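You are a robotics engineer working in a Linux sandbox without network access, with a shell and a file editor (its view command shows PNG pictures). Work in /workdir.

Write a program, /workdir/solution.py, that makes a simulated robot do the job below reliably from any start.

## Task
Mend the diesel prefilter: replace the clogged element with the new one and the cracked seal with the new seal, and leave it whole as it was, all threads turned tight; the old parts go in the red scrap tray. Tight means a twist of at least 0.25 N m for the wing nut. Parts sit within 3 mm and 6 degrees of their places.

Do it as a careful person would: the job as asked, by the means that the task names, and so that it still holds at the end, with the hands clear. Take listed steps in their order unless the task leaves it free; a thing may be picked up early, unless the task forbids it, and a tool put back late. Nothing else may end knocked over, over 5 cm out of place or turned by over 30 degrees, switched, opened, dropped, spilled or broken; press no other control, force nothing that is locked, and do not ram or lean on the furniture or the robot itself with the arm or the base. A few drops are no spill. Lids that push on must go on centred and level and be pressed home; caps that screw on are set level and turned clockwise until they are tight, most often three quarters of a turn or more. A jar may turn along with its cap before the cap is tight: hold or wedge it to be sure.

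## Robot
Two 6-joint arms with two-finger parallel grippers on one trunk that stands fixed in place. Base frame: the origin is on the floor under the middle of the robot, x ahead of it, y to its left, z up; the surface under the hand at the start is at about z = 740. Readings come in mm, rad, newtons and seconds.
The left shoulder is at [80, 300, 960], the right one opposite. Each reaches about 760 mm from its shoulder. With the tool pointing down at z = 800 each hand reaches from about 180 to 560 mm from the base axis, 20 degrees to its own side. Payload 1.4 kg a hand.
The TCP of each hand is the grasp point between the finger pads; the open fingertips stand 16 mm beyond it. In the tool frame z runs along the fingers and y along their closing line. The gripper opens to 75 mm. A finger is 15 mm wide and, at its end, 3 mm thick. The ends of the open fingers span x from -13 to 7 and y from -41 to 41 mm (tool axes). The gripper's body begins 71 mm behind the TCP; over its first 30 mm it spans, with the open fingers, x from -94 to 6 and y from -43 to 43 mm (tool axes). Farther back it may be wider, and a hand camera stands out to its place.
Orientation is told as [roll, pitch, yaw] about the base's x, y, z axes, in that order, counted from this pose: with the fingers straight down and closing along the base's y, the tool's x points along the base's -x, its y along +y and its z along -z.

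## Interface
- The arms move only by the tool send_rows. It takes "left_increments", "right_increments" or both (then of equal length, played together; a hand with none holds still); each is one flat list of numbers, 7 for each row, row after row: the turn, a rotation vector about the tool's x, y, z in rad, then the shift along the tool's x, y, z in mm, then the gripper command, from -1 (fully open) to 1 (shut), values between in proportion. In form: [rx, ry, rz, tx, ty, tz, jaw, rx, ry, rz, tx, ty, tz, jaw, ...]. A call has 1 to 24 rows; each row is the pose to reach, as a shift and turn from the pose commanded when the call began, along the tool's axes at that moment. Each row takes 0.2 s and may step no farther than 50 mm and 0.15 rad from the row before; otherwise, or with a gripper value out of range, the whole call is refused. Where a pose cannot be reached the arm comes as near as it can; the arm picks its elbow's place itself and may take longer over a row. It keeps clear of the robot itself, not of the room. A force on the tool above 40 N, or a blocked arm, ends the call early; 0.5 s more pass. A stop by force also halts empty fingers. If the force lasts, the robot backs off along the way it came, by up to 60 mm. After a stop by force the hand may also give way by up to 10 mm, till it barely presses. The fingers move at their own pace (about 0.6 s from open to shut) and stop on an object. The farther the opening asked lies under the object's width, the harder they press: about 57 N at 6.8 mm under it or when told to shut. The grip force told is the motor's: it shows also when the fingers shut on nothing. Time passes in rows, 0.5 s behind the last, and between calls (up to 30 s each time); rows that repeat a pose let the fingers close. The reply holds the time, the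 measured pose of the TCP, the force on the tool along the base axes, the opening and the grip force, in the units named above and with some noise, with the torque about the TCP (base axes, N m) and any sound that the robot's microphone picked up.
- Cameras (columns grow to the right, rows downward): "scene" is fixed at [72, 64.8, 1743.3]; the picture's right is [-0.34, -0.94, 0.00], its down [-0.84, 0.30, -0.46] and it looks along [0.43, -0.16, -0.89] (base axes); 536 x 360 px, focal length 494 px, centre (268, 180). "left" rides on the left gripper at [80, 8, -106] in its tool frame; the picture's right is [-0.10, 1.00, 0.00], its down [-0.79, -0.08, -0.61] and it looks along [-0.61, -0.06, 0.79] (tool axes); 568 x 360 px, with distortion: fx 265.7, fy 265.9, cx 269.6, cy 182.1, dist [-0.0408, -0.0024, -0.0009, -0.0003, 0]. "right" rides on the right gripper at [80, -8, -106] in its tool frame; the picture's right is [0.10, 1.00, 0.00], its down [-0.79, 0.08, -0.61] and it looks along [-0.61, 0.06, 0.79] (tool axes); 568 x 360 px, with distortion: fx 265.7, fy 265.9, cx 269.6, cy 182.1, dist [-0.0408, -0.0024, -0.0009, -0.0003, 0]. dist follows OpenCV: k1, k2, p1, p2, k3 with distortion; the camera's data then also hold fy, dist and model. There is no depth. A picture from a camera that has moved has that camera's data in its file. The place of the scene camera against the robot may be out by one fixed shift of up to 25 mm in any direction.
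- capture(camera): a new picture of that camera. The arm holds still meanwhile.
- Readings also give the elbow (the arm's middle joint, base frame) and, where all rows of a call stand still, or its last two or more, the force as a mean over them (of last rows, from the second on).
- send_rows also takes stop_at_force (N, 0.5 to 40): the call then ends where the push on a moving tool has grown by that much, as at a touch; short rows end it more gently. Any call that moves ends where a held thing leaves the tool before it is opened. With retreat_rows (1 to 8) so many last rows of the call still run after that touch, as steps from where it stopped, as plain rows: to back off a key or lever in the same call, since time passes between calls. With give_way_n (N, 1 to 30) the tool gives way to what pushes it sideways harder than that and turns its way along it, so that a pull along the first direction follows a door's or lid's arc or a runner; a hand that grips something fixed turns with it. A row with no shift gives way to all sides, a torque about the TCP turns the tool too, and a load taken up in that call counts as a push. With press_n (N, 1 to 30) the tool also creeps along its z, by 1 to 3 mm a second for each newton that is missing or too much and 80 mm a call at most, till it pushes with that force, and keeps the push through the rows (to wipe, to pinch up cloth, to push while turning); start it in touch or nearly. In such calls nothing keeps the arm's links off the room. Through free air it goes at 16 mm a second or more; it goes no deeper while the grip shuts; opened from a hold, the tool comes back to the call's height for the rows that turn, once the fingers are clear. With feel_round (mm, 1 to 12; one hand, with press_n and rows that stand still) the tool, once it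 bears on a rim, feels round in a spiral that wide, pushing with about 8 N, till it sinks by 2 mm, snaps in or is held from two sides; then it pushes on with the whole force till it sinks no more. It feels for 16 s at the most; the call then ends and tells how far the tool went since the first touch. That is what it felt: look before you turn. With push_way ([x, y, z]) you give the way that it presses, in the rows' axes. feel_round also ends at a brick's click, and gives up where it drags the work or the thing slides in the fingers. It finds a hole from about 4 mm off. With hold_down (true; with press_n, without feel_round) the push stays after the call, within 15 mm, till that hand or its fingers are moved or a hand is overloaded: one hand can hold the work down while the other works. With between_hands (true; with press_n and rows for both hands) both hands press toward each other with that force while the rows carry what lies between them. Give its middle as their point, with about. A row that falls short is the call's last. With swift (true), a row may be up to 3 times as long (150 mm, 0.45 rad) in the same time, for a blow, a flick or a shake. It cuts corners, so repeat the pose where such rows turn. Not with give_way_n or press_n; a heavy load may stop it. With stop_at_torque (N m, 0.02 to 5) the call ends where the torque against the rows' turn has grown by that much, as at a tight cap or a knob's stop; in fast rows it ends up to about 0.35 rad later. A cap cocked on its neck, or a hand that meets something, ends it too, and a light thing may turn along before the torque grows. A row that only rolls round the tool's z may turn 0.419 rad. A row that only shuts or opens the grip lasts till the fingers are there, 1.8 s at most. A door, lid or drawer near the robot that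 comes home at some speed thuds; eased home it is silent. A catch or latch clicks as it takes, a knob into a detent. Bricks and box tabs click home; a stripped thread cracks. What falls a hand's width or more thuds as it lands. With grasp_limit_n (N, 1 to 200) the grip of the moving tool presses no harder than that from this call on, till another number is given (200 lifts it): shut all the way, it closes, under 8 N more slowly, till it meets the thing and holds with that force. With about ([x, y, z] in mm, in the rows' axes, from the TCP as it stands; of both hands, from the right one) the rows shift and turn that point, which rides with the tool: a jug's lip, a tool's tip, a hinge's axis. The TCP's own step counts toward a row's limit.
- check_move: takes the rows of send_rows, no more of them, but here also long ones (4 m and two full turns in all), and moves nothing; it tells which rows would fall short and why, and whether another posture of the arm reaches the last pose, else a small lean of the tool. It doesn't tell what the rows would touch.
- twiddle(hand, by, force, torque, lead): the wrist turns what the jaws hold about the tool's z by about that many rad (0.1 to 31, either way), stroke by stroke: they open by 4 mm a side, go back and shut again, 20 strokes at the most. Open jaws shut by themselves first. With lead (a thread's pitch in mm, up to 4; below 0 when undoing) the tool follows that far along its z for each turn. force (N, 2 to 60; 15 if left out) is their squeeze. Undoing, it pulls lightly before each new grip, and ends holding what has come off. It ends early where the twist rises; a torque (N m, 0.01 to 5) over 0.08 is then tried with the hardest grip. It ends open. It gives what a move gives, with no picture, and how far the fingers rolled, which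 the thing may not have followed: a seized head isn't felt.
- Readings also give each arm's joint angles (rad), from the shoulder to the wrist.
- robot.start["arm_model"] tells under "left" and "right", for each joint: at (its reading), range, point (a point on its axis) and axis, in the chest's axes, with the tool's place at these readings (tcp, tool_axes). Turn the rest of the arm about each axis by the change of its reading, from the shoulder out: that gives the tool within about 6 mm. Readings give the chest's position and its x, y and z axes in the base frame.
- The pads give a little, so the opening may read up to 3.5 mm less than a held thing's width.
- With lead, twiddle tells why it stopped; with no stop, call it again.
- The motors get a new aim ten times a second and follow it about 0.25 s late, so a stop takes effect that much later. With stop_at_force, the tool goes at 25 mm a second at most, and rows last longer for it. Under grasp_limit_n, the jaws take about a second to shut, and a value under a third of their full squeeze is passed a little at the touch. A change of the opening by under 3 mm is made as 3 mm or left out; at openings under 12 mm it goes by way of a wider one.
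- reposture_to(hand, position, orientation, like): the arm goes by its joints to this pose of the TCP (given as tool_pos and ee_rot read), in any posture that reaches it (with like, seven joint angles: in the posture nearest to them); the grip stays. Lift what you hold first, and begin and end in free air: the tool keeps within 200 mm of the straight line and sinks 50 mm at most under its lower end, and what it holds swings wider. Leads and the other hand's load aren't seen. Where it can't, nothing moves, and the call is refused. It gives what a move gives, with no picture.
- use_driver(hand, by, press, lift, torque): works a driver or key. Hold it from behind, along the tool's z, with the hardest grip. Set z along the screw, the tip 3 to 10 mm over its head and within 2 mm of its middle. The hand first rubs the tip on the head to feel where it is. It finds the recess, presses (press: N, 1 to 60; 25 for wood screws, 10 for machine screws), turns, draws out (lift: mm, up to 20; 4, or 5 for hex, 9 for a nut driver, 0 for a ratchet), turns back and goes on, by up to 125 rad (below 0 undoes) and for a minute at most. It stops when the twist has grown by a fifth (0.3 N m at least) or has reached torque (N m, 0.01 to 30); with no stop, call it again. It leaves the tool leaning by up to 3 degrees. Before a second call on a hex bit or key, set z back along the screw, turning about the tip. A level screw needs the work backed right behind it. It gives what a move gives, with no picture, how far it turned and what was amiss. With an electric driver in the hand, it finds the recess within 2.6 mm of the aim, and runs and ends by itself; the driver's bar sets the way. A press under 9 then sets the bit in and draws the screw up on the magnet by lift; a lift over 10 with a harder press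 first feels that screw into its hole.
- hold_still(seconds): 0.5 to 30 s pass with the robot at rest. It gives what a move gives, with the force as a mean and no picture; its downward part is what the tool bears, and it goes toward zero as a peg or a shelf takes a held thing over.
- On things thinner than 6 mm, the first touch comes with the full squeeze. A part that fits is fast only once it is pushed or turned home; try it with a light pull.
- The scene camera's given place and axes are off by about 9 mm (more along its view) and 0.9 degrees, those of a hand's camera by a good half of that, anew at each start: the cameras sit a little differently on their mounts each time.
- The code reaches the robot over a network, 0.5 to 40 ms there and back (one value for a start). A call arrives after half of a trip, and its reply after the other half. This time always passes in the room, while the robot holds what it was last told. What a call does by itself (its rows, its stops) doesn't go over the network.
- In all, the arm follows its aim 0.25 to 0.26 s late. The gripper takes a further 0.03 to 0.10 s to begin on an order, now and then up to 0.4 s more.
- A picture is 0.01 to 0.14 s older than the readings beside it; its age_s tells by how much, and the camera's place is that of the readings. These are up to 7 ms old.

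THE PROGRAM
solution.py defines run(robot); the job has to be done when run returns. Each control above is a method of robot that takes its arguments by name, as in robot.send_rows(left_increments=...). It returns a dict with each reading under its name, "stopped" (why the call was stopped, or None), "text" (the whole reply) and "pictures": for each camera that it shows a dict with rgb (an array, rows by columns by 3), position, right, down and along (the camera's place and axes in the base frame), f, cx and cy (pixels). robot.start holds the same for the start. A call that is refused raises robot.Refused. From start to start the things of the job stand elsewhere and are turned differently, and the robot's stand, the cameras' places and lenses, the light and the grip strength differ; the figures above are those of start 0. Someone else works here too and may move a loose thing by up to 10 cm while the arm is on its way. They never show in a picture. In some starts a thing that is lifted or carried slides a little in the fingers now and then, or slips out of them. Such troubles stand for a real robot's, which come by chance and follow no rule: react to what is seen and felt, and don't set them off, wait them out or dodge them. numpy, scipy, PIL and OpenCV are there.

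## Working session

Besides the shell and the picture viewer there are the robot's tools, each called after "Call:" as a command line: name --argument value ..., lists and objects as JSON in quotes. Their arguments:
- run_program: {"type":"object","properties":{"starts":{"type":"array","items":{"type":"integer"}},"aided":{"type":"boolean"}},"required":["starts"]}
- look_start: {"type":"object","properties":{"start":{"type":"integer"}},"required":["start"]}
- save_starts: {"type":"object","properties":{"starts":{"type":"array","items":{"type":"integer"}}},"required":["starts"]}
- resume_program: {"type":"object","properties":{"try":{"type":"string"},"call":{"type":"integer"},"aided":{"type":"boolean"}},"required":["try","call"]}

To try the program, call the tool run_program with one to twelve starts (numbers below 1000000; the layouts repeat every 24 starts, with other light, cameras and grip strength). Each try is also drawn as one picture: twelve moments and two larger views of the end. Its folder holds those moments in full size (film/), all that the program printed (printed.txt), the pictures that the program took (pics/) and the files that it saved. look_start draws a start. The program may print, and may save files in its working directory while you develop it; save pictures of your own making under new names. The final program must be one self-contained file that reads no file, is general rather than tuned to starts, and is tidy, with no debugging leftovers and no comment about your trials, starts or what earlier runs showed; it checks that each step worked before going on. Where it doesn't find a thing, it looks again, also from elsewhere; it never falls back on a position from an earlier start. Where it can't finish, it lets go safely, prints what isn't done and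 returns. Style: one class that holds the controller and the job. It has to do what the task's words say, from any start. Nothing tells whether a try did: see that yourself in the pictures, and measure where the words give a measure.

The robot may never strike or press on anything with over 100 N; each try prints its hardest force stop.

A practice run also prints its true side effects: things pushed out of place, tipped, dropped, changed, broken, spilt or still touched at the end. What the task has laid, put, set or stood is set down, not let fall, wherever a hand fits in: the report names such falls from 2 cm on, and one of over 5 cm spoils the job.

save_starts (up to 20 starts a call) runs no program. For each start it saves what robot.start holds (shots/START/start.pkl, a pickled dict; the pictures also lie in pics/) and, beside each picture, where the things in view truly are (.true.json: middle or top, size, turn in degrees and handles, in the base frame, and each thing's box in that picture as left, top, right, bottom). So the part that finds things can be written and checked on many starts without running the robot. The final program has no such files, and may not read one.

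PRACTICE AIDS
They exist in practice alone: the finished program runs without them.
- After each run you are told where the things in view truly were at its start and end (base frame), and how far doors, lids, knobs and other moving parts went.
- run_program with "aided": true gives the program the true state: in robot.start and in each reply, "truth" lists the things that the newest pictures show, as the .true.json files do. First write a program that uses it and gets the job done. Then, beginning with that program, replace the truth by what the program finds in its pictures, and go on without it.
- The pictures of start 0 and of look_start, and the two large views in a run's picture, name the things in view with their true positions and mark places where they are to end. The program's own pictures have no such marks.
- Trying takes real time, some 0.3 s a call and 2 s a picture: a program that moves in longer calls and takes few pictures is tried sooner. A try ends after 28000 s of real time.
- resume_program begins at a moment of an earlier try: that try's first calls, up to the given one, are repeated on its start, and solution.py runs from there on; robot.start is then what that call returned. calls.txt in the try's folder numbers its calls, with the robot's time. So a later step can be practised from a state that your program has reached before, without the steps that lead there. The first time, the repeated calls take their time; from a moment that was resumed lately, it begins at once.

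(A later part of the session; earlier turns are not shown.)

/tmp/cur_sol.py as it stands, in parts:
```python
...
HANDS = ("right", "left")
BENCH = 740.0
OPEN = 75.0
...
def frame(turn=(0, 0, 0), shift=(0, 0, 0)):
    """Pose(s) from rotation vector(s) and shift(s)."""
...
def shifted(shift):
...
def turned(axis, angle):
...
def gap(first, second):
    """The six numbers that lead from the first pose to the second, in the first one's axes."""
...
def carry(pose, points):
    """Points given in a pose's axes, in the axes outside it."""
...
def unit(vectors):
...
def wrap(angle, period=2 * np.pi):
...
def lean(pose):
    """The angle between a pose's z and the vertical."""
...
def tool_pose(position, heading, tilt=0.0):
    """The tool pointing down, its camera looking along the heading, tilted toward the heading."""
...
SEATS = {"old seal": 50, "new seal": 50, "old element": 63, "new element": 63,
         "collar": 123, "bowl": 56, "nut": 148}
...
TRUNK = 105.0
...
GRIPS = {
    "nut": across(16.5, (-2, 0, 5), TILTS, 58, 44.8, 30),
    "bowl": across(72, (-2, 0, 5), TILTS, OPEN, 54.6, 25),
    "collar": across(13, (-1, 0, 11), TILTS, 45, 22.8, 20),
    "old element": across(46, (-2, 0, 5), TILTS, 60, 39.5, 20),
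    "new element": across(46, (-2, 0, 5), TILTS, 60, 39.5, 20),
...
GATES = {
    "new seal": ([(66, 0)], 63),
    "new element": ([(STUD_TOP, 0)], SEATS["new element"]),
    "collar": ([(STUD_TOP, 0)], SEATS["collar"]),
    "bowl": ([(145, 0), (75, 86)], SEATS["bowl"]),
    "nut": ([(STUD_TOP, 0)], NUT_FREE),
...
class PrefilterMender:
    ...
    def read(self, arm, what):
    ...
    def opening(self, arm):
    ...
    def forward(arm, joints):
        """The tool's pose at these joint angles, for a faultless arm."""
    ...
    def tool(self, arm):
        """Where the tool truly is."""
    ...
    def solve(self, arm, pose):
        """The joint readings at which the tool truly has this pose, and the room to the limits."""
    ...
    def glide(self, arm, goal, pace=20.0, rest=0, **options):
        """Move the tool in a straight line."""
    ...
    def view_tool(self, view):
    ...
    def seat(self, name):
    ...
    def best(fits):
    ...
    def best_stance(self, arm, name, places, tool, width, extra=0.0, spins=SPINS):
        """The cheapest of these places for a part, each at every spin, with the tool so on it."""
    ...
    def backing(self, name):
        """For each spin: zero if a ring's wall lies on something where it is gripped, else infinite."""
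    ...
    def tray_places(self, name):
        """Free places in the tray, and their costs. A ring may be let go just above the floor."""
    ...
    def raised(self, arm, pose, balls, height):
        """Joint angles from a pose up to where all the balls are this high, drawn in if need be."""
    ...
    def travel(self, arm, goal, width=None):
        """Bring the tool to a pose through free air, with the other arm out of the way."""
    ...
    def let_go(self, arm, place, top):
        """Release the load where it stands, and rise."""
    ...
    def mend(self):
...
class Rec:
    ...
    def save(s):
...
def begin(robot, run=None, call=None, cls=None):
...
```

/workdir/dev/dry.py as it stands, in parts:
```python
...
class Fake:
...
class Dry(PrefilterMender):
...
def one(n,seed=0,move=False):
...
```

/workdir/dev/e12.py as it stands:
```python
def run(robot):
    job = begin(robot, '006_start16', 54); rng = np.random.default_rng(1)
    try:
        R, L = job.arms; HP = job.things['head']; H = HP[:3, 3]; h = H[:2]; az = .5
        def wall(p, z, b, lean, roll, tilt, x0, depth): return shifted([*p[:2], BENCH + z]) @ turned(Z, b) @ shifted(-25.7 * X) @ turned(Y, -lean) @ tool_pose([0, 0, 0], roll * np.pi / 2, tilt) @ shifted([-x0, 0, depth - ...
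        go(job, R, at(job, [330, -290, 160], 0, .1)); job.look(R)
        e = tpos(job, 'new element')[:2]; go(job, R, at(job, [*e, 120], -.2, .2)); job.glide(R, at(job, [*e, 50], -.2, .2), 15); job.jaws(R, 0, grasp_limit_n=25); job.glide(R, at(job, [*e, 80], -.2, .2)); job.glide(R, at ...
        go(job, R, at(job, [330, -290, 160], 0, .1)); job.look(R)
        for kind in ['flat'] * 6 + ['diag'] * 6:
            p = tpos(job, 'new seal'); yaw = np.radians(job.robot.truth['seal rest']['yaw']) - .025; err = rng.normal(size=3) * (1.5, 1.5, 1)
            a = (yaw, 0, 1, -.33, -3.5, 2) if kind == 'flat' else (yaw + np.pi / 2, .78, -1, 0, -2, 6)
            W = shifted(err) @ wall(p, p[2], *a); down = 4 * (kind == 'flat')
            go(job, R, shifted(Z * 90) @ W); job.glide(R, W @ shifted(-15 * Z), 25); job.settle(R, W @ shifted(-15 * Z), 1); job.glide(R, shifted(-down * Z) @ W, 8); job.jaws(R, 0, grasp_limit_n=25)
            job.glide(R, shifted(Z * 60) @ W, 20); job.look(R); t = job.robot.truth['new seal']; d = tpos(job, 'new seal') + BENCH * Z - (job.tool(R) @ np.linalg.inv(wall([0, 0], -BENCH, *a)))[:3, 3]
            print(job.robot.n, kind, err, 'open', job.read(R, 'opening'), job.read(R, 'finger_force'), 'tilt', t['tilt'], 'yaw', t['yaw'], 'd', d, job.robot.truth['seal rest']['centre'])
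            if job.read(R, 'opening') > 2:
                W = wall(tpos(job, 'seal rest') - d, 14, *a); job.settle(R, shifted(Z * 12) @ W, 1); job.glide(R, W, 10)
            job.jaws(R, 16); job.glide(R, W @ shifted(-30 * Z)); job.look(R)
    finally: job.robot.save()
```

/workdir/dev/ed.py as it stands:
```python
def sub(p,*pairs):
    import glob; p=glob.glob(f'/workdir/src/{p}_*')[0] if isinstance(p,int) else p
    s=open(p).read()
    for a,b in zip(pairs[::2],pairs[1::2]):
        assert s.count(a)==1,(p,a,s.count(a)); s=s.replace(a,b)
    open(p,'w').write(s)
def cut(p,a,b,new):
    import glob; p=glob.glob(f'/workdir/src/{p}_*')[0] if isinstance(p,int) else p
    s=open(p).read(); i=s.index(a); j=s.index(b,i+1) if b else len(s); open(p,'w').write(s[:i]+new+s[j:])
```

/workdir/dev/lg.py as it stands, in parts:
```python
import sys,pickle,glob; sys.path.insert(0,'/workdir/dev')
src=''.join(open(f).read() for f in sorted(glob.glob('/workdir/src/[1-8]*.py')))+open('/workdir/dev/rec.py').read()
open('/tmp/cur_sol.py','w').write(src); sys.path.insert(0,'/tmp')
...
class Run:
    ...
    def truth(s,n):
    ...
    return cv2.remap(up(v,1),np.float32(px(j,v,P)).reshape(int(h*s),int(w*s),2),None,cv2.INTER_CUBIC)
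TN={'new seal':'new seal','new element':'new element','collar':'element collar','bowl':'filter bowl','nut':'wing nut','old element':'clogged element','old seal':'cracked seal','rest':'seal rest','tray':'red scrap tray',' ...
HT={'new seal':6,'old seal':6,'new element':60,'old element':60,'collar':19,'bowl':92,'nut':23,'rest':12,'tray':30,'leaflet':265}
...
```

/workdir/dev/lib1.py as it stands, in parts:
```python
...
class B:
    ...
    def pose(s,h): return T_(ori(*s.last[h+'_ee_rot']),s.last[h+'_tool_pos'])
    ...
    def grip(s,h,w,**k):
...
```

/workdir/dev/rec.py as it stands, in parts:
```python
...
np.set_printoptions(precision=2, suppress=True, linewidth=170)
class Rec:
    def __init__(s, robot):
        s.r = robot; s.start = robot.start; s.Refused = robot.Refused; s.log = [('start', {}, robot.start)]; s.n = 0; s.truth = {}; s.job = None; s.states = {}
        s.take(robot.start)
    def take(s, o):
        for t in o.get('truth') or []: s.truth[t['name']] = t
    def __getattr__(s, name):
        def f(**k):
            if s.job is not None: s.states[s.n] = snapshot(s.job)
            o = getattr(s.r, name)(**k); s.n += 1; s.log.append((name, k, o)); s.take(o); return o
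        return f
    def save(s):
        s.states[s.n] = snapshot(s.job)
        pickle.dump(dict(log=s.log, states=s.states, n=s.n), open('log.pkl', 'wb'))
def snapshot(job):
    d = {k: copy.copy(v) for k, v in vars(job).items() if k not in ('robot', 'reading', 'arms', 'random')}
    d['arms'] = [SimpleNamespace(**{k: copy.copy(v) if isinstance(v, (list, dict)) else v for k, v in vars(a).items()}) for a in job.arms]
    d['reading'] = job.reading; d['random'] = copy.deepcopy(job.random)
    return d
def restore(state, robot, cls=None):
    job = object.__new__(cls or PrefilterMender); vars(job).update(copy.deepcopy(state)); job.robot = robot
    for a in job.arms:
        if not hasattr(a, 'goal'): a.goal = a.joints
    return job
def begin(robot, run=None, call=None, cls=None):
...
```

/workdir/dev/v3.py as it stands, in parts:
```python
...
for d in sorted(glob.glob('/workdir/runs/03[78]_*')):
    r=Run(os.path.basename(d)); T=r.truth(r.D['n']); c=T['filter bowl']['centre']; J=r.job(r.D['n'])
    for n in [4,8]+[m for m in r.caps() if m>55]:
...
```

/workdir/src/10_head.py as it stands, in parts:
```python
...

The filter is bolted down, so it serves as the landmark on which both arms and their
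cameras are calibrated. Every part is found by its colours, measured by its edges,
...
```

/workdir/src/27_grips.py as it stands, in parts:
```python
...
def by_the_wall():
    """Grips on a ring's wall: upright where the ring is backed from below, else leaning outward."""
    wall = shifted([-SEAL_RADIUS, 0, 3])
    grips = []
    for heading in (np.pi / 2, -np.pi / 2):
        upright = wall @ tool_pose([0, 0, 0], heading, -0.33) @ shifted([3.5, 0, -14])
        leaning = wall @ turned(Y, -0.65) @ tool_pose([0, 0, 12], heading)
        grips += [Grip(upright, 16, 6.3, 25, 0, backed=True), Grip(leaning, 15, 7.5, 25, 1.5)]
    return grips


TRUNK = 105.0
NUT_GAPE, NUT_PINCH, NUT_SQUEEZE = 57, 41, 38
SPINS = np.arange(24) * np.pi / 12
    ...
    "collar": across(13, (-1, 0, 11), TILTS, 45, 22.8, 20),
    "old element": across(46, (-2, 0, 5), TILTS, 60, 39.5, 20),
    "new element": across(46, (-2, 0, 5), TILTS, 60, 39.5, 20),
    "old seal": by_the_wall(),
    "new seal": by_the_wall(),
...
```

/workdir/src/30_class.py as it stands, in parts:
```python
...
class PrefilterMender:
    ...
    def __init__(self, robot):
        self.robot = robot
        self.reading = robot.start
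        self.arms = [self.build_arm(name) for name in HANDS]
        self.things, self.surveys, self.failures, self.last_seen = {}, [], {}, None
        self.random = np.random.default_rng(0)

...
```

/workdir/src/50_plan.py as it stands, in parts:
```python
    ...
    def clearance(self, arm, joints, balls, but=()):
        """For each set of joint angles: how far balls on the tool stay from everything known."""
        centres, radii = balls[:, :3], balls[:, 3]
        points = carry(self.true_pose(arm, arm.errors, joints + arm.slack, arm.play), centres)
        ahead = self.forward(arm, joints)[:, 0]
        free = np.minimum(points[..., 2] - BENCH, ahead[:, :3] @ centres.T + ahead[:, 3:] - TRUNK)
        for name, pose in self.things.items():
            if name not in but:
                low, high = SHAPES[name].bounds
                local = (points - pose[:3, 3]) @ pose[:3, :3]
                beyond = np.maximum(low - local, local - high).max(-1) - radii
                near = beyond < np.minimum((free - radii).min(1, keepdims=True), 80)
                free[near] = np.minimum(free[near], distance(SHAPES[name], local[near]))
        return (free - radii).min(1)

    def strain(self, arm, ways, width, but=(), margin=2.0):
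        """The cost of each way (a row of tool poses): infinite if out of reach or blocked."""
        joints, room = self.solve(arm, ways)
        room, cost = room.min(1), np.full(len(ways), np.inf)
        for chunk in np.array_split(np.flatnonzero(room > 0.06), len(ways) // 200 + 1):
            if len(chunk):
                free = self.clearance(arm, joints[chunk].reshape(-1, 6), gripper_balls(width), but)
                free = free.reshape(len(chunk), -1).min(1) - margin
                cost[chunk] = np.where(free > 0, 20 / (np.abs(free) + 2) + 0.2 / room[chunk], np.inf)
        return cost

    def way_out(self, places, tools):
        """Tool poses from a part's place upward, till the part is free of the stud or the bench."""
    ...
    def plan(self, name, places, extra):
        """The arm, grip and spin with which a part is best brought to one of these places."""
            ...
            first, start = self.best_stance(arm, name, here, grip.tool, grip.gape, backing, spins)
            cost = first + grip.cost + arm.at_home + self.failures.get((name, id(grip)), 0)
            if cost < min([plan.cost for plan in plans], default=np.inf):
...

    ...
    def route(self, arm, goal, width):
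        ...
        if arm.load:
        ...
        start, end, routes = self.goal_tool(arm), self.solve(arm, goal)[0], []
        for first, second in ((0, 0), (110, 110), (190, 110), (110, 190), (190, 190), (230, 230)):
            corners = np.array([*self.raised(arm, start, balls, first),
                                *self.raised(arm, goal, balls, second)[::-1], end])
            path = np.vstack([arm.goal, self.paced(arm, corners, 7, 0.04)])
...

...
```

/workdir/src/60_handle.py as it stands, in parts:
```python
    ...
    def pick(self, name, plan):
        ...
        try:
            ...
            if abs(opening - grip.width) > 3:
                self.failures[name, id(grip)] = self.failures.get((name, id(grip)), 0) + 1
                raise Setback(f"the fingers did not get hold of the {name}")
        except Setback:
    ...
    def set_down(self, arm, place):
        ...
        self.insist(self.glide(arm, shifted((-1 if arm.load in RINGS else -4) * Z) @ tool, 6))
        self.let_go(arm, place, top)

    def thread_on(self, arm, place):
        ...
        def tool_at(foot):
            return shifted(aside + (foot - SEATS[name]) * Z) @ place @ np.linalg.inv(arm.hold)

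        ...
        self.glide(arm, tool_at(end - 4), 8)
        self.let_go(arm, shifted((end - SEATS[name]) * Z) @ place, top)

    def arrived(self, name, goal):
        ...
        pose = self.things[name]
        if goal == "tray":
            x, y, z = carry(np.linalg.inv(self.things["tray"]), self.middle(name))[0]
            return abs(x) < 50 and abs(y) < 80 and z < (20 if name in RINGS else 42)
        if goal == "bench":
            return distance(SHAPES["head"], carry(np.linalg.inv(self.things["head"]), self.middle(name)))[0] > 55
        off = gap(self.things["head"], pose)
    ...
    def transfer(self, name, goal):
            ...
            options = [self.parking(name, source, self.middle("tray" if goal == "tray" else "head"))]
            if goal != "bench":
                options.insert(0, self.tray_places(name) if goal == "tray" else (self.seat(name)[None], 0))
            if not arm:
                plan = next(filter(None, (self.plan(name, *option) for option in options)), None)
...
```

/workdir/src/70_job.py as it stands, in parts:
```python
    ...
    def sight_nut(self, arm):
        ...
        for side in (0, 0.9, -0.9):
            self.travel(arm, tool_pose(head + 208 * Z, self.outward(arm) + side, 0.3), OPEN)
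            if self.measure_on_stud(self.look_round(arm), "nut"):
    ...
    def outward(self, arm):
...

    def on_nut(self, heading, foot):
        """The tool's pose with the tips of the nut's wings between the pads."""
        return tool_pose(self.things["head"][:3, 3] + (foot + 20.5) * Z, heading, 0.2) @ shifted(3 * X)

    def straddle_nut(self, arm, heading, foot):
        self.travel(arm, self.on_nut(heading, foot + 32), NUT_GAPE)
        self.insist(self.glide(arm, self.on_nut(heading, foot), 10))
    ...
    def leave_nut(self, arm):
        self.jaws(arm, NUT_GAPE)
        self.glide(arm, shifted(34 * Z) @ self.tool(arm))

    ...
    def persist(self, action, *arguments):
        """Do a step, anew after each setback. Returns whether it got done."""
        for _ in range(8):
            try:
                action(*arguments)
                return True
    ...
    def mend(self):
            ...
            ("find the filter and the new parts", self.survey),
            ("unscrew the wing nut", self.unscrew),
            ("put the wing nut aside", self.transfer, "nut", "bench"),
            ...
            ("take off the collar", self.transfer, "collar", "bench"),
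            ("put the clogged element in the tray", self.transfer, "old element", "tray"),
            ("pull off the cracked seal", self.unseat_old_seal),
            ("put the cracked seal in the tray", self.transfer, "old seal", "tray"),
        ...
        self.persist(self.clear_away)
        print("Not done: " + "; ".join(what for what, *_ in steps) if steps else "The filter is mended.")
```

```bash
cd /workdir && python3 - <<'E'
import sys; sys.path.insert(0,'dev')
from ed import *
sub(27,"TRUNK = 105.0\n","TRUNK, OTHER_ARM = 105.0, 285.0\n")
sub(30,"self.things, self.surveys, self.failures, self.last_seen = {}, [], {}, None","self.things, self.surveys, self.last_seen, self.setbacks = {}, [], None, 0")
sub(50,'''        ahead = self.forward(arm, joints)[:, 0]
        free = np.minimum(points[..., 2] - BENCH, ahead[:, :3] @ centres.T + ahead[:, 3:] - TRUNK)
''','''        as_read = carry(self.forward(arm, joints), centres)
        free = np.min([points[..., 2] - BENCH, as_read[..., 0] - TRUNK,
                       arm.side * as_read[..., 1] + OTHER_ARM], axis=0)
''','''        return cost

    def way_out''','''        return cost + self.whim(len(cost))

    def whim(self, count=None):
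        """A random cost that grows with each setback, so that a retry goes another way."""
        return self.setbacks * self.random.random(count)

    def within_reach(self, arm, poses):
        """The pose(s), leaning outward by as little as the arm needs to get there."""
        pivots = shifted(poses[..., :3, 3])
        axes = np.cross(unit((poses[..., :3, 3] - arm.shoulder) * (1, 1, 0)), Z)
        leaning = pivots @ turned(axes, np.arange(0, 0.5, 0.01)) @ np.linalg.inv(pivots) @ poses
        least = np.minimum(self.solve(arm, leaning)[1], 0.05).argmax(0)
        return np.take_along_axis(leaning, np.asarray(least)[None, ..., None, None], 0)[0]

    def way_out''',
"self.failures.get((name, id(grip)), 0)","self.whim()",
'''        for first, second in ((0, 0), (110, 110), (190, 110), (110, 190), (190, 190), (230, 230)):
            corners = np.array([*self.raised(arm, start, balls, first),
''','''        between = frame((arm.goal[0] + end[0]) / 2 * Z, arm.shoulder) @ tool_pose([370, 0, 30], 0, 0.2)
        for first, second, *detour in ((0, 0), (110, 110), (190, 110), (110, 190), (190, 190),
                                       (220, 220, self.solve(arm, between)[0])):
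            corners = np.array([*self.raised(arm, start, balls, first), *detour,
''')
sub(60,"                self.failures[name, id(grip)] = self.failures.get((name, id(grip)), 0) + 1\n","",
"(foot - SEATS[name]) * Z) @ place","(foot - end) * Z) @ place","self.let_go(arm, shifted((end - SEATS[name]) * Z) @ place, top)","self.let_go(arm, place, top)",
'''            if goal != "bench":
                options.insert(0, self.tray_places(name) if goal == "tray" else (self.seat(name)[None], 0))
''','''            if goal == "tray":
                options.insert(0, self.tray_places(name))
            elif goal == "stud":
                options.insert(0, (self.things["head"] @ shifted([GATES[name][1] * Z]), 0))
''',"arm.at_home + self.whim()","2 * arm.at_home + self.whim()") if 0 else None
sub(60,"                self.failures[name, id(grip)] = self.failures.get((name, id(grip)), 0) + 1\n","",
"(foot - SEATS[name]) * Z) @ place","(foot - end) * Z) @ place","self.let_go(arm, shifted((end - SEATS[name]) * Z) @ place, top)","self.let_go(arm, place, top)",
'''            if goal != "bench":
                options.insert(0, self.tray_places(name) if goal == "tray" else (self.seat(name)[None], 0))
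''','''            if goal == "tray":
                options.insert(0, self.tray_places(name))
            elif goal == "stud":
                options.insert(0, (self.things["head"] @ shifted([GATES[name][1] * Z]), 0))
''')
s=open('src/70_job.py').read().replace("self.on_nut(","self.on_nut(arm, "); open('src/70_job.py','w').write(s)
sub(70,"def on_nut(self, heading","def on_nut(self, arm, heading",
'''        return tool_pose(self.things["head"][:3, 3] + (foot + 20.5) * Z, heading, 0.2) @ shifted(3 * X)''','''        tool = tool_pose(self.things["head"][:3, 3] + (foot + 20.5) * Z, heading, 0.2)
        return self.within_reach(arm, tool) @ shifted(3 * X)''',
'''            self.travel(arm, tool_pose(head + 208 * Z, self.outward(arm) + side, 0.3), OPEN)''','''            above = tool_pose(head + 208 * Z, self.outward(arm) + side, 0.3)
            self.travel(arm, self.within_reach(arm, above), OPEN)''')
E
python3 -c "
import sys; sys.path.insert(0,'/workdir/dev')
from dry import *
print(Dry(Fake(0)).arms[0].shoulder, Dry(Fake(0)).arms[0].limits)"
cat > dev/dryall <<'E'
#!/bin/bash
cd /workdir; export OMP_NUM_THREADS=1 OPENBLAS_NUM_THREADS=1
(python3 dev/dry.py 'range(12)' "$@" > /tmp/o1 2>&1 & sleep 2; python3 dev/dry.py 'range(12,24)' "$@" > /tmp/o2 2>&1; wait); cat /tmp/o1 /tmp/o2 | grep -v mended | uniq | sed 's/ calls cpu [0-9]*//' | cut -c1-230
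E
chmod +x dev/dryall; dev/dryall 0 | sed 's/bowl:.*olds/olds/; s/newe.*nut:....//'
```

```text
[  60.  -300.1  960. ] [[-2.58 -1.54 -0.21 -1.3  -1.54 -2.06]
 [ 3.02  2.06  2.81  1.78  1.54  2.06]]
0 540s 277 olds:r1/10 news:r3/5  ROOM0.00@run_down/leave_nut/glide
1 559s 286 olds:l3/9 news:r1/5 
2 538s 278 olds:l3/10 news:l3/5 
3 538s 280 olds:r1/10 news:r3/5 
4 564s 287 olds:l3/9 news:r3/6 
5 537s 280 olds:r1/10 news:r3/5 
6 547s 280 olds:r1/10 news:l3/5 
7 549s 280 olds:r1/10 news:l1/6 
8 559s 285 olds:l3/9 news:l1/6  ROOM-0.03@run_down/leave_nut/glide ROOM-0.01@screw_on/sight_nut/travel
9 554s 285 olds:l3/10 news:r3/6 
10 557s 285 olds:l3/9 news:r3/5 ROOM-0.03@transfer/bring_over/travel 
11 562s 285 olds:r1/10 news:r3/5  ROOM-0.19@run_down/leave_nut/glide ROOM-0.16@screw_on/sight_nut/travel ROOM-0.15@tighten/leave_nut/glide ROOM-0.08@tighten/sight
12 536s 277 olds:r1/10 news:r1/5 
13 553s 283 olds:l1/10 news:l1/5 
14 552s 281 olds:l1/10 news:l1/5  ROOM-0.04@run_down/leave_nut/glide ROOM-0.01@screw_on/sight_nut/travel
15 547s 282 olds:l1/10 news:l3/5 
16 557s 287 olds:l3/9 news:r3/5 
17 555s 281 olds:l1/10 news:l3/5  ROOM0.01@run_down/leave_nut/glide
18 551s 284 olds:l3/9 news:r3/5 
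19 557s 283 olds:l3/9 news:r1/5 
20 538s 280 olds:l1/10 news:l3/5 
21 550s 283 olds:l3/9 news:r3/6 
22 555s 279 olds:l1/10 news:l1/6 
23 558s 285 olds:l3/9 news:r1/5 
```

```bash
cd /workdir && python3 - <<'E'
import sys; sys.path.insert(0,'dev')
from ed import *
sub(70,"self.glide(arm, shifted(34 * Z) @ self.tool(arm))","self.glide(arm, self.within_reach(arm, shifted(34 * Z) @ self.tool(arm)))")
E
cat > /tmp/a.py <<'E'
import sys; sys.path.insert(0,'/workdir/dev')
from dry import *
old=Dry.plan
def plan(s,name,places,extra):
    if name=='new seal':
        for arm,g in product(s.arms,GRIPS[name]):
            print(arm.name,g.backed,'%.1f %.1f'%(s.best_stance(arm,name,s.things[name][None],g.tool,g.gape,s.backing(name) if g.backed else 0)[0],s.best_stance(arm,name,places,g.tool,g.gape)[0]),end=' | ')
        raise IOError
    return old(s,name,places,extra)
Dry.plan=plan
for n in (16,5,13):
    try: one(n)
    except IOError: print()
E
python3 /tmp/a.py 2>&1 | head -12
```

```text
right True 2.4 7.6 | right False 2.1 1.6 | right True 2.4 7.6 | right False 2.0 1.6 | left True inf 8.6 | left False inf 1.6 | left True inf 8.3 | left False 8.1 1.6 | 
right True 6.6 7.8 | right False 2.5 1.6 | right True inf 7.8 | right False 1.7 1.6 | left True inf inf | left False 5.3 1.7 | left True inf inf | left False 8.8 1.7 | 
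right True 2.4 7.9 | right False 2.6 1.6 | right True 2.4 7.9 | right False 2.0 1.6 | left True 2.5 7.8 | left False 1.7 1.6 | left True 3.2 7.8 | left False inf 1.6 | 
```

```bash
cd /workdir && sed -n 1,22p dev/e12.py | cut -c1-420; sed -i 's/upright = wall @ tool_pose(\[0, 0, 0\], heading, -0.33)/upright = wall @ tool_pose([0, 0, 0], heading, -0.38)/' src/27_grips.py
python3 - <<'E'
import sys; sys.path.insert(0,'/workdir/dev')
from ed import *
sub(70,'''        for _ in range(8):
            try:
                action''','''        for self.setbacks in range(8):
            try:
                action''')
E
cat > dev/full.py <<'E'

TN={'new seal':'new seal','new element':'new element','collar':'element collar','bowl':'filter bowl','nut':'wing nut','old element':'clogged element','old seal':'cracked seal','rest':'seal rest','tray':'red scrap tray','leaflet':'leaflet'}
HT={'new seal':6,'old seal':6,'new element':60,'old element':60,'collar':19,'bowl':92,'nut':23,'rest':12,'tray':30,'leaflet':265}
TRACE = []; _print = print
def print(*a): TRACE.append(' '.join(map(str, a)))
class Dev(PrefilterMender):
    def log(s, *a): print(s.robot.n, 't%.0f' % s.reading['clock'], *a)
    def err(s, name, pose):
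        H = s.things['head']; p = carry(np.linalg.inv(H) @ pose, HT[name] / 2 * Z)[0]; out = f'at {p.round(1)} lean {np.degrees(lean(pose)):.0f}'
        t = s.robot.truth.get(TN[name]); fresh = any(x['name'] == TN[name] for x in s.robot.log[-1][2].get('truth') or [])
        if 'filter bowl' in s.robot.truth and not hasattr(s, 'fc'): s.fc = np.r_[s.robot.truth['filter bowl']['centre'][:2], BENCH]
        if t and fresh and hasattr(s, 'fc'):
            out += f" err {(p - (np.r_[t['centre'][:2], sum(t['foot_top_z']) / 2] - s.fc)).round(1)} tilt {t['tilt']}"
            if name == 'nut': out += ' yawerr %.0f' % np.degrees(wrap(gap(H, pose)[5] - np.radians(t['yaw'] + 90), np.pi))
        return out
    def recognise(s, *a, **k): f = super().recognise(*a, **k); s.__dict__.setdefault('_f', []).append(f); s._f = s._f[-12:]; return f
    def q(s, pose):
        f = min(s._f, key=lambda f: np.abs(f.pose - pose).max()) if pose is not None else s.best(s._f); s._f = []
        return f'[{f.likeness:.2f} {f.share:.2f} {f.count}]'
    def measure(s, v, n): s._f = []; ok = super().measure(v, n); s.log('measure', n, ok, s.q(s.things[n] if ok else None), s.err(n, s.things[n])); return ok
    def measure_on_stud(s, v, n): s._f = []; ok = super().measure_on_stud(v, n); s.log('onstud', n, ok, s.q(s.things[n] if ok else None), s.err(n, s.things.get(n, s.seat(n)))); return ok
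    def spot(s, v, n): ok = super().spot(v, n); s.log('spot', n, ok, s.err(n, s.things[n]) if ok else ''); return ok
    def check_load(s, arm, v):
        h = arm.hold; s._f = []; r = super().check_load(arm, v); P = s.view_tool(v) @ arm.hold; d = gap(h, arm.hold)
        s.log('load', arm.load, s.q(P), 'change %.1f %.0f' % (np.linalg.norm(d[:3]), np.degrees(np.linalg.norm(d[3:]))), 'open', s.opening(arm), s.err(arm.load, P)); return r
    def sight_head(s, v, *a):
        b = s.view_tool(v); ok = super().sight_head(v, *a); d = np.linalg.norm((s.view_tool(v) - b)[:3, 3])
        if not ok or d > 1.5: s.log('head', v.arm.name, ok, 'shift %.1f' % d)
        return ok
    def settle(s, arm, goal, *a, **k):
        n = s.robot.n; ok = super().settle(arm, goal, *a, **k)
        if not ok: s.log('settle FAILED', (s.tool(arm) - goal)[:3, 3])
        return ok
    def pick(s, n, plan):
        s.log('PICK', n, plan.arm.name, 'grip', [g.tool.tobytes() for g in GRIPS[n]].index(plan.grip.tool.tobytes()), 'cost %.1f' % plan.cost); super().pick(n, plan); s.log('picked', s.opening(plan.arm))
    def let_go(s, arm, place, *a): s.log('let go', arm.load, 'off', (s.tool(arm) @ arm.hold - place)[:3, 3].round(1), 'F', s.read(arm, 'force')); super().let_go(arm, place, *a)
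    def send(s, arm, *a, **k):
        n = len(s.robot.log)
        try: return super().send(arm, *a, **k)
        finally:
            for _, _, o in s.robot.log[n:]:
                x = [x[:150] for x in o['text'].split('\n') if 'heard' in x or 'out of reach' in x]
                if x or o['stopped']: s.log('!!', (o['stopped'] or '')[:80], *x, '@', '/'.join(f.name for f in traceback.extract_stack()[-4:-1]))
    def persist(s, action, *a):
        s.log('== STEP', action.__name__, *a); s.stage = getattr(s, 'stage', -1) + 1
        return s.stage < getattr(s, 'skip', 0) or super().persist(action, *a)
def finish(job):
    job.robot.save(); open('trace.txt', 'w').write('\n'.join(TRACE) + '\n')
    _print('t=%.0f' % job.reading['clock'], ' | '.join(x[:70] for x in TRACE if x.startswith(('Setback', 'Not done', 'The filter', 'Traceback')))[:400])
def run(robot):
    job = begin(robot, *RESUME, cls=Dev)
    if RESUME: job.skip, job.stage = job.stage, -1
    try: job.mend()
    except Exception: print(traceback.format_exc())
    finally: finish(job)
RESUME = ()
E
dev/mk full.py
```

```text
def run(robot):
    job = begin(robot, '006_start16', 54); rng = np.random.default_rng(1)
    try:
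        R, L = job.arms; HP = job.things['head']; H = HP[:3, 3]; h = H[:2]; az = .5
        def wall(p, z, b, lean, roll, tilt, x0, depth): return shifted([*p[:2], BENCH + z]) @ turned(Z, b) @ shifted(-25.7 * X) @ turned(Y, -lean) @ tool_pose([0, 0, 0], roll * np.pi / 2, tilt) @ shifted([-x0, 0, depth - 16])
        go(job, R, at(job, [330, -290, 160], 0, .1)); job.look(R)
        e = tpos(job, 'new element')[:2]; go(job, R, at(job, [*e, 120], -.2, .2)); job.glide(R, at(job, [*e, 50], -.2, .2), 15); job.jaws(R, 0, grasp_limit_n=25); job.glide(R, at(job, [*e, 80], -.2, .2)); job.glide(R, at(job, [450, -500, 80], -.5, .2)); job.glide(R, at(job, [450, -500, 48], -.5, .2), 10); job.jaws(R, OPEN); job.glide(R, at(job, [450, -500, 160], -.5, .2)); job.jaws(R, 16)
        go(job, R, at(job, [330, -290, 160], 0, .1)); job.look(R)
        for kind in ['flat'] * 6 + ['diag'] * 6:
            p = tpos(job, 'new seal'); yaw = np.radians(job.robot.truth['seal rest']['yaw']) - .025; err = rng.normal(size=3) * (1.5, 1.5, 1)
            a = (yaw, 0, 1, -.33, -3.5, 2) if kind == 'flat' else (yaw + np.pi / 2, .78, -1, 0, -2, 6)
            W = shifted(err) @ wall(p, p[2], *a); down = 4 * (kind == 'flat')
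            go(job, R, shifted(Z * 90) @ W); job.glide(R, W @ shifted(-15 * Z), 25); job.settle(R, W @ shifted(-15 * Z), 1); job.glide(R, shifted(-down * Z) @ W, 8); job.jaws(R, 0, grasp_limit_n=25)
            job.glide(R, shifted(Z * 60) @ W, 20); job.look(R); t = job.robot.truth['new seal']; d = tpos(job, 'new seal') + BENCH * Z - (job.tool(R) @ np.linalg.inv(wall([0, 0], -BENCH, *a)))[:3, 3]
            print(job.robot.n, kind, err, 'open', job.read(R, 'opening'), job.read(R, 'finger_force'), 'tilt', t['tilt'], 'yaw', t['yaw'], 'd', d, job.robot.truth['seal rest']['centre'])
            if job.read(R, 'opening') > 2:
                W = wall(tpos(job, 'seal rest') - d, 14, *a); job.settle(R, shifted(Z * 12) @ W, 1); job.glide(R, W, 10)
            job.jaws(R, 16); job.glide(R, W @ shifted(-30 * Z)); job.look(R)
    finally: job.robot.save()
```

Call:
run_program --starts '[16,0]' --aided true

```text
start 16: the program crashed; ended at 1102 s after 645 calls; force stops 0; side effects: none; picture: runs/039_start16/film.png
truly, at the start (base frame, mm): new seal middle [362.0, -267.0, 755.0], turned -73.0 degrees; new element middle [391.0, -376.0, 770.0], turned 51.0 degrees; element collar middle [400.0, -100.0, 872.0], turned -90.0 degrees; filter bowl middle [400.0, -100.0, 842.0], turned -90.0 degrees; wing nut middle [400.0, -100.0, 899.0], turned -90.0 degrees; clogged element middle [400.0, -100.0, 833.0], turned -90.0 degrees; cracked seal middle [400.0, -100.0, 793.0], turned -90.0 degrees; scrap top [400.0, 170.0, 744.0], turned -90.0 degrees; seal rest middle [362.0, -267.0, 746.0], turned -73.0 degrees; red scrap tray middle [400.0, 170.0, 755.0], turned -90.0 degrees; leaflet middle [626.0, 26.0, 873.0], turned -86.0 degrees
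truly, at the end (base frame, mm): new seal middle [362.0, -267.0, 755.0], turned -73.0 degrees; new element middle [391.0, -376.0, 770.0], turned 51.0 degrees; element collar middle [270.0, 51.0, 749.0], turned -62.0 degrees; filter bowl middle [286.0, -479.0, 786.0], turned 134.0 degrees; wing nut middle [455.0, -277.0, 752.0], turned -93.0 degrees; clogged element middle [403.0, 119.0, 774.0], turned -48.0 degrees; cracked seal middle [400.0, -100.0, 793.0], turned -90.0 degrees; scrap top [400.0, 170.0, 744.0], turned -90.0 degrees; seal rest middle [362.0, -267.0, 746.0], turned -73.0 degrees; red scrap tray middle [400.0, 170.0, 755.0], turned -90.0 degrees
Traceback (most recent call last):
  File "solution.py", line 1903, in run
    finally: finish(job)
             ~~~~~~^^^^^
  File "solution.py", line 1896, in finish
    job.robot.save(); open('trace.txt', 'w').write('\n'.join(TRACE) + '\n')
    ~~~~~~~~~~~~~~^^
  File "solution.py", line 1821, in save
    pickle.dump(dict(log=s.log, states=s.states, n=s.n), open('log.pkl', 'wb'))
    ~~~~~~~~~~~^^^^^^^^^^^^^^^^^^^^^^^^^^^^^^^^^^^^^^^^^^^^^^^^^^^^^^^^^^^^^^^^
_pickle.PicklingError: Can't pickle <class '<run_path>.Grip'>: import of module '<run_path>' failed

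start 0: the program crashed; ended at 856 s after 564 calls; force stops 0; side effects: none; picture: runs/039_start0/film.png
truly, at the start (base frame, mm): new seal middle [472.0, -271.0, 755.0], turned -96.0 degrees; new element middle [381.0, -235.0, 770.0], turned 101.0 degrees; filter bowl middle [500.0, -150.0, 842.0], turned -90.0 degrees; wing nut middle [500.0, -150.0, 899.0], turned -90.0 degrees; clogged element middle [500.0, -150.0, 833.0], turned -90.0 degrees; cracked seal middle [500.0, -150.0, 793.0], turned -90.0 degrees; scrap top [500.0, 120.0, 744.0], turned -90.0 degrees; seal rest middle [472.0, -271.0, 746.0], turned -96.0 degrees; red scrap tray middle [500.0, 120.0, 755.0], turned -90.0 degrees; leaflet middle [735.0, -116.0, 873.0], turned -79.0 degrees
truly, at the end (base frame, mm): new seal middle [500.0, -150.0, 793.0], turned -69.0 degrees; new element middle [381.0, -235.0, 770.0], turned 101.0 degrees; element collar middle [422.0, -348.0, 749.0], turned -138.0 degrees; filter bowl middle [302.0, 6.0, 786.0], turned -16.0 degrees; wing nut middle [340.0, -130.0, 752.0], turned -2.0 degrees; clogged element middle [508.0, 171.0, 774.0], turned -82.0 degrees; cracked seal middle [525.0, 77.0, 747.0], turned -47.0 degrees; scrap top [500.0, 120.0, 744.0], turned -90.0 degrees; seal rest middle [472.0, -271.0, 746.0], turned -96.0 degrees
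Traceback (most recent call last):
  File "solution.py", line 1903, in run
    finally: finish(job)
             ~~~~~~^^^^^
  File "solution.py", line 1896, in finish
    job.robot.save(); open('trace.txt', 'w').write('\n'.join(TRACE) + '\n')
    ~~~~~~~~~~~~~~^^
  File "solution.py", line 1821, in save
    pickle.dump(dict(log=s.log, states=s.states, n=s.n), open('log.pkl', 'wb'))
    ~~~~~~~~~~~^^^^^^^^^^^^^^^^^^^^^^^^^^^^^^^^^^^^^^^^^^^^^^^^^^^^^^^^^^^^^^^^
_pickle.PicklingError: Can't pickle <class '<run_path>.Grip'>: import of module '<run_path>' failed
```

```bash
cd /workdir && wc -l src/* && python3 - <<'E'
import sys; sys.path.insert(0,'/workdir/dev')
from ed import *
sub('dev/rec.py',"    d['reading'] = job.reading;","    d.pop('_f', 0)\n    for a in d['arms']:\n        if getattr(a, 'grip', None): a.grip = SimpleNamespace(**vars(a.grip))\n    d['reading'] = job.reading;")
sub('dev/full.py',"job.robot.save(); open('trace.txt', 'w').write('\\n'.join(TRACE) + '\\n')","open('trace.txt', 'w').write('\\n'.join(TRACE) + '\\n'); job.robot.save()",
"def print(*a): TRACE.append(' '.join(map(str, a)))","""class Quit(BaseException): pass
def print(*a):
    TRACE.append(' '.join(map(str, a)))
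    if TRACE[-1].startswith('Setback') and sum(x.startswith('Setback') for x in TRACE) > LIMIT: raise Quit""",
"    except Exception: print","    except Quit: pass\n    except Exception: print","RESUME = ()","RESUME = (); LIMIT = 1")
E
dev/mk full.py; grep -n "capture" runs/039_start16/calls.txt | sed -n '38,52p' | cut -c1-90; ls runs/039_start16/pics | wc -l
```

```text
   94 src/10_head.py
  142 src/20_shapes.py
  205 src/25_parts.py
   60 src/27_grips.py
  250 src/30_class.py
  283 src/40_vision.py
  184 src/45_find.py
  177 src/50_plan.py
  157 src/60_handle.py
  251 src/70_job.py
    4 src/90_run.py
 1807 total
205:205 328.7 s capture
208:208 332.7 s capture
211:211 338.0 s capture
214:214 341.8 s capture
217:217 348.8 s capture
220:220 353.1 s capture
224:224 361.8 s capture
227:227 365.3 s capture
230:230 372.4 s capture
233:233 376.3 s capture
238:238 387.1 s capture
241:241 393.5 s capture
244:244 397.3 s capture
247:247 402.1 s capture
250:250 407.3 s capture
344
```

Call:
run_program --starts '[16,0]' --aided true

```text
start 16: the program crashed; ended at 556 s after 340 calls; force stops 0; side effects: none; picture: runs/040_start16/film.png
truly, at the start (base frame, mm): new seal middle [362.0, -267.0, 755.0], turned -73.0 degrees; new element middle [391.0, -376.0, 770.0], turned 51.0 degrees; element collar middle [400.0, -100.0, 872.0], turned -90.0 degrees; filter bowl middle [400.0, -100.0, 842.0], turned -90.0 degrees; wing nut middle [400.0, -100.0, 899.0], turned -90.0 degrees; clogged element middle [400.0, -100.0, 833.0], turned -90.0 degrees; cracked seal middle [400.0, -100.0, 793.0], turned -90.0 degrees; scrap top [400.0, 170.0, 744.0], turned -90.0 degrees; seal rest middle [362.0, -267.0, 746.0], turned -73.0 degrees; red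 scrap tray middle [400.0, 170.0, 755.0], turned -90.0 degrees; leaflet middle [626.0, 26.0, 873.0], turned -86.0 degrees
truly, at the end (base frame, mm): new seal middle [362.0, -267.0, 755.0], turned -73.0 degrees; new element middle [391.0, -376.0, 770.0], turned 51.0 degrees; element collar middle [269.0, 54.0, 749.0], turned -62.0 degrees; filter bowl middle [285.0, -477.0, 786.0], turned 134.0 degrees; wing nut middle [466.0, -277.0, 752.0], turned -92.0 degrees; clogged element middle [400.0, 119.0, 774.0], turned -42.0 degrees; cracked seal middle [400.0, -100.0, 793.0], turned -90.0 degrees; scrap top [400.0, 170.0, 744.0], turned -90.0 degrees; seal rest middle [362.0, -267.0, 746.0], turned -73.0 degrees; red scrap tray middle [400.0, 170.0, 755.0], turned -90.0 degrees
Traceback (most recent call last):
  File "solution.py", line 1910, in run
    finally: finish(job)
             ~~~~~~^^^^^
  File "solution.py", line 1902, in finish
    open('trace.txt', 'w').write('\n'.join(TRACE) + '\n'); job.robot.save()
                                                           ~~~~~~~~~~~~~~^^
  File "solution.py", line 1821, in save
    pickle.dump(dict(log=s.log, states=s.states, n=s.n), open('log.pkl', 'wb'))
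    ~~~~~~~~~~~^^^^^^^^^^^^^^^^^^^^^^^^^^^^^^^^^^^^^^^^^^^^^^^^^^^^^^^^^^^^^^^^
_pickle.PicklingError: Can't pickle <class '<run_path>.Grip'>: import of module '<run_path>' failed

start 0: the program crashed; ended at 501 s after 337 calls; force stops 0; side effects: none; picture: runs/040_start0/film.png
truly, at the start (base frame, mm): new seal middle [472.0, -271.0, 755.0], turned -96.0 degrees; new element middle [381.0, -235.0, 770.0], turned 101.0 degrees; filter bowl middle [500.0, -150.0, 842.0], turned -90.0 degrees; wing nut middle [500.0, -150.0, 899.0], turned -90.0 degrees; clogged element middle [500.0, -150.0, 833.0], turned -90.0 degrees; cracked seal middle [500.0, -150.0, 793.0], turned -90.0 degrees; scrap top [500.0, 120.0, 744.0], turned -90.0 degrees; seal rest middle [472.0, -271.0, 746.0], turned -96.0 degrees; red scrap tray middle [500.0, 120.0, 755.0], turned -90.0 degrees; leaflet middle [735.0, -116.0, 873.0], turned -79.0 degrees
truly, at the end (base frame, mm): new seal middle [501.0, -150.0, 793.0], turned -87.0 degrees; new element middle [381.0, -235.0, 770.0], turned 101.0 degrees; element collar middle [435.0, -351.0, 749.0], turned -122.0 degrees; filter bowl middle [317.0, -10.0, 786.0], turned -32.0 degrees; wing nut middle [336.0, -144.0, 752.0], turned -2.0 degrees; clogged element middle [512.0, 183.0, 774.0], turned -70.0 degrees; cracked seal middle [511.0, 121.0, 747.0], turned -80.0 degrees; scrap top [500.0, 120.0, 744.0], turned -90.0 degrees; seal rest middle [474.0, -273.0, 746.0], turned -97.0 degrees; leaflet middle [735.0, -116.0, 873.0], turned -79.0 degrees; red scrap tray middle [500.0, 120.0, 755.0], turned -90.0 degrees
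Traceback (most recent call last):
  File "solution.py", line 1910, in run
    finally: finish(job)
             ~~~~~~^^^^^
  File "solution.py", line 1902, in finish
    open('trace.txt', 'w').write('\n'.join(TRACE) + '\n'); job.robot.save()
                                                           ~~~~~~~~~~~~~~^^
  File "solution.py", line 1821, in save
    pickle.dump(dict(log=s.log, states=s.states, n=s.n), open('log.pkl', 'wb'))
    ~~~~~~~~~~~^^^^^^^^^^^^^^^^^^^^^^^^^^^^^^^^^^^^^^^^^^^^^^^^^^^^^^^^^^^^^^^^
_pickle.PicklingError: Can't pickle <class '<run_path>.Grip'>: import of module '<run_path>' failed
```

```bash
cd /workdir && python3 - <<'E'
import sys; sys.path.insert(0,'/workdir/dev')
from ed import *
sub('dev/rec.py',"    d.pop('_f', 0)\n    for a in d['arms']:\n        if getattr(a, 'grip', None): a.grip = SimpleNamespace(**vars(a.grip))\n","    d.pop('_f', 0)\n",
"class Rec:","import copyreg; copyreg.pickle(Grip, lambda g: (SimpleNamespace, (), dict(vars(g))))\nclass Rec:",
"    for a in job.arms:\n        if not hasattr(a, 'goal'): a.goal = a.joints\n","    for v in getattr(job, 'surveys', []): v.arm = job.arms[HANDS.index(v.arm.name)]\n")
E
cut -c1-150 runs/040_start16/trace.txt | head -62; echo; sed -n '/STEP unseat/,$p' runs/040_start0/trace.txt | cut -c1-170 | head -30
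```

```text
0 t0 == STEP survey
4 t6 head left True shift 15.8
7 t10 head left True shift 13.9
10 t13 head left True shift 4.2
30 t41 head right True shift 19.9
33 t44 head right True shift 1.9
36 t47 head right True shift 2.3
42 t53 head right True shift 1.9
51 t64 spot leaflet True at [225.7 126.5 135. ] lean 1 err [-0.3  0.5  2.5] tilt 0
51 t64 spot tray True at [ -0.5 265.   18.9] lean 0 err [-0.5 -5.   3.9] tilt 0
51 t64 spot new element True at [  -6.6 -279.3   27.8] lean 0 err [ 2.4 -3.3 -2.2] tilt 0
51 t64 spot new seal True at [ -35.5 -175.2    8.1] lean 1 err [ 2.5 -8.2 -6.9] tilt 0
51 t64 == STEP unscrew
54 t73 head right False shift 0.0
54 t73 onstud nut True [0.87 0.91 59] at [  0.6   0.6 159.7] lean 1 err [0.6 0.6 0.2] tilt 0 yawerr -0
71 t113 head right False shift 0.0
71 t113 onstud nut True [0.84 0.81 56] at [  0.2   0.6 162.7] lean 0 err [0.2 0.6 0.2] tilt 0 yawerr -0
91 t158 head right False shift 0.0
91 t158 onstud nut True [0.82 0.76 52] at [  0.3   0.6 165.7] lean 1 err [0.3 0.6 0.2] tilt 0 yawerr -0
105 t186 == STEP transfer nut bench
109 t194 load nut [0.70 0.94 44] change 0.5 0 open 44.8 at [  72.5 -175.6   54.6] lean 0 err [ 3.5 -0.6 -0.4] tilt 1 yawerr 1
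111 t196 let go nut off [-1.2 -0.1 -0.5] F [-0.2 -0.4  3.5]
118 t202 measure nut True [0.92 0.98 63] at [  68.9 -176.4   11.3] lean 0 err [ 2.9  0.6 -0.2] tilt 0 yawerr 0
118 t202 == STEP transfer bowl bench
121 t206 onstud bowl True [0.76 0.91 75] at [ -0.4  -0.2 103.3] lean 0 err [-0.4 -0.2  1.3] tilt 0
121 t206 PICK bowl right grip 3 cost 4.5
124 t209 head right False shift 0.0
129 t217 picked 54.6
133 t225 load bowl [0.34 0.82 37] change 0.6 0 open 54.6 at [-111.5 -381.8   90.1] lean 0 err [ 3.5 -0.8  2.6] tilt 1
135 t228 let go bowl off [-0.2  1.9  2.3] F [-0.2  2.   9.1]
142 t235 measure bowl True [0.92 0.95 82] at [-112.8 -379.2   47.6] lean 0 err [ 2.2 -2.2  1.6] tilt 0
142 t235 == STEP transfer collar bench
145 t239 onstud collar True [0.54 0.90 61] at [  0.5   0.2 132.8] lean 0 err [0.5 0.2 0.3] tilt 0
145 t239 PICK collar right grip 2 cost 5.1
153 t250 picked 23.2
156 t255 load collar [0.28 0.89 41] change 1.2 0 open 23.2 at [-128.9  158.    53.9] lean 0 err [1.1 2.  0.4] tilt 0
158 t257 let go collar off [-0.8 -0.5 -0.5] F [ 0.2 -1.   3.7]
165 t263 measure collar True [0.90 0.95 73] at [-132.2  157.     8.2] lean 0 err [-1.2  3.  -1.3] tilt 0
165 t263 == STEP transfer old element tray
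168 t266 measure tray True [0.80 0.82 45] at [ -2.2 269.8  17.6] lean 0 err [-2.2 -0.2  2.6] tilt 0
171 t271 onstud old element True [0.42 0.94 83] at [-0.1 -0.1 93.5] lean 0 err [-0.1 -0.1  0.5] tilt 0
171 t271 PICK old element right grip 3 cost 5.4
174 t275 head right False shift 0.0
181 t285 picked 40.2
184 t290 load old element [0.58 0.62 47] change 14.6 5 open 40.2 at [  0.1 220.8  64.3] lean 4 err [ 0.1  2.8 -0.2] tilt 1
187 t292 load old element [0.55 0.83 64] change 0.4 1 open 40.2 at [ -2.  220.9  78.8] lean 1 err [ 0.   2.9 -0.7] tilt 5
189 t295 let go old element off [3.  3.3 0.8] F [5.4 6.9 2. ]
198 t310 measure tray True [0.80 0.88 51] at [  0.4 270.7  17.3] lean 1 err [0.4 0.7 2.3] tilt 0
201 t312 measure old element False [0.53 0.34 33] at [ -2.2 219.8  34. ] lean 0 err [-2.2  0.8  0. ] tilt 0
201 t312 spot old element False 
204 t318 measure old element False [0.22 0.98 94] at [ -2.2 219.8  34. ] lean 0 err [-2.2  0.8  0. ] tilt 0
204 t318 spot old element False 
207 t325 measure old element False [0.68 0.13 9] at [ -2.2 219.8  34. ] lean 0 err [-2.2  0.8  0. ] tilt 0
207 t325 spot old element False 
210 t330 spot old element False 
213 t334 spot old element True at [  -5.4 -281.7   25.2] lean 90 err [  -5.4 -500.7   -8.8] tilt 0
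217 t343 measure old element False [0.30 0.30 21] at [  -5.4 -281.7   25.2] lean 90 err [  -5.4 -500.7   -8.8] tilt 0
217 t343 spot old element False 
220 t348 measure old element False [0.13 0.40 23] at [  -5.4 -281.7   25.2] lean 90 err [  -5.4 -500.7   -8.8] tilt 0
220 t348 spot old element False 
223 t356 measure old element False [0.11 0.62 18] at [  -5.4 -281.7   25.2] lean 90 err [  -5.4 -500.7   -8.8] tilt 0
223 t356 spot old element False 

192 t293 == STEP unseat_old_seal
197 t302 head right True shift 2.3
210 t317 onstud old seal True [0.37 0.64 46] at [-2.5  0.6 62.6] lean 9 err [-1.5 -1.4 -0.9] tilt 5
210 t317 == STEP transfer old seal tray
213 t322 measure tray True [0.79 0.64 35] at [  6.2 272.6  13.9] lean 2 err [ 6.2  2.6 -1.1] tilt 0
216 t327 onstud old seal True [0.36 0.76 50] at [ 1.2  1.9 61.4] lean 7 err [ 2.2 -0.1 -2.1] tilt 5
216 t327 PICK old seal right grip 3 cost 10.0
223 t338 picked 7.6
226 t344 load old seal [0.33 0.25 15] change 0.0 0 open 7.6 at [  6.1 274.7  62.3] lean 0 err [ 0.1  2.7 -1.2] tilt 11
228 t346 let go old seal off [3.9 0.4 2. ] F [ 4.7  2.4 -1.1]
235 t355 measure tray False [0.70 0.51 29] at [  6.2 272.6  13.9] lean 2 err [ 6.2  2.6 -1.1] tilt 0
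235 t355 spot tray True at [  2.3 269.8  17.3] lean 1 err [ 2.3 -0.2  2.3] tilt 0
238 t358 measure tray True [0.81 0.79 42] at [  0.  270.8  16.9] lean 0 err [0.  0.8 1.9] tilt 0
241 t361 measure old seal False [0.52 0.57 46] at [  6.2 272.7  15. ] lean 0 err [-4.8  1.7  8. ] tilt 0
241 t361 spot old seal False 
244 t364 measure old seal True [0.53 0.64 51] at [ 11.1 271.8   7.9] lean 0 err [0.1 0.8 0.9] tilt 0
244 t364 == STEP fit_new_seal
247 t369 measure new seal True [1.00 1.00 80] at [ -26.9 -120.6   14.4] lean 0 err [ 1.1  0.4 -0.6] tilt 0
247 t369 PICK new seal right grip 3 cost 4.9
250 t375 measure new seal True [0.93 0.89 65] at [ -27.6 -120.6   15.6] lean 0 err [0.4 0.4 0.6] tilt 0
255 t380 picked 7.9
258 t384 load new seal [0.75 0.93 51] change 6.1 6 open 7.9 at [  1.6  -5.6 181.2] lean 5 err [-1.4 -1.6  1.7] tilt 5
261 t387 load new seal [0.75 0.95 52] change 0.2 0 open 7.9 at [  0.9  -0.6 179. ] lean 0 err [-1.1 -0.6  2. ] tilt 1
264 t390 load new seal [0.64 0.85 39] change 0.2 0 open 7.9 at [-1.2 -0.3 74.4] lean 0 err [-1.2 -0.3  1.9] tilt 0
270 t395 let go new seal off [0.1 0.4 1.1] F [-2.1 -1.6  2. ]
277 t403 onstud new seal True [0.90 0.97 60] at [ 0.7  1.  64.3] lean 5 err [-0.3  0.   1.8] tilt 5
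309 t453 onstud new seal True [0.62 0.94 51] at [-1.2 -1.5 57.2] lean 1 err [-2.2 -1.5  4.2] tilt 0
Setback: the new seal is not home in its seat
312 t456 onstud new seal True [0.77 0.97 58] at [-0.3 -0.1 56.5] lean 2 err [-1.3 -0.1  3.5] tilt 0
337 t502 onstud new seal True [0.61 0.96 51] at [-1.6 -0.6 57.1] lean 1 err [-2.6 -0.6  4.1] tilt 0
```

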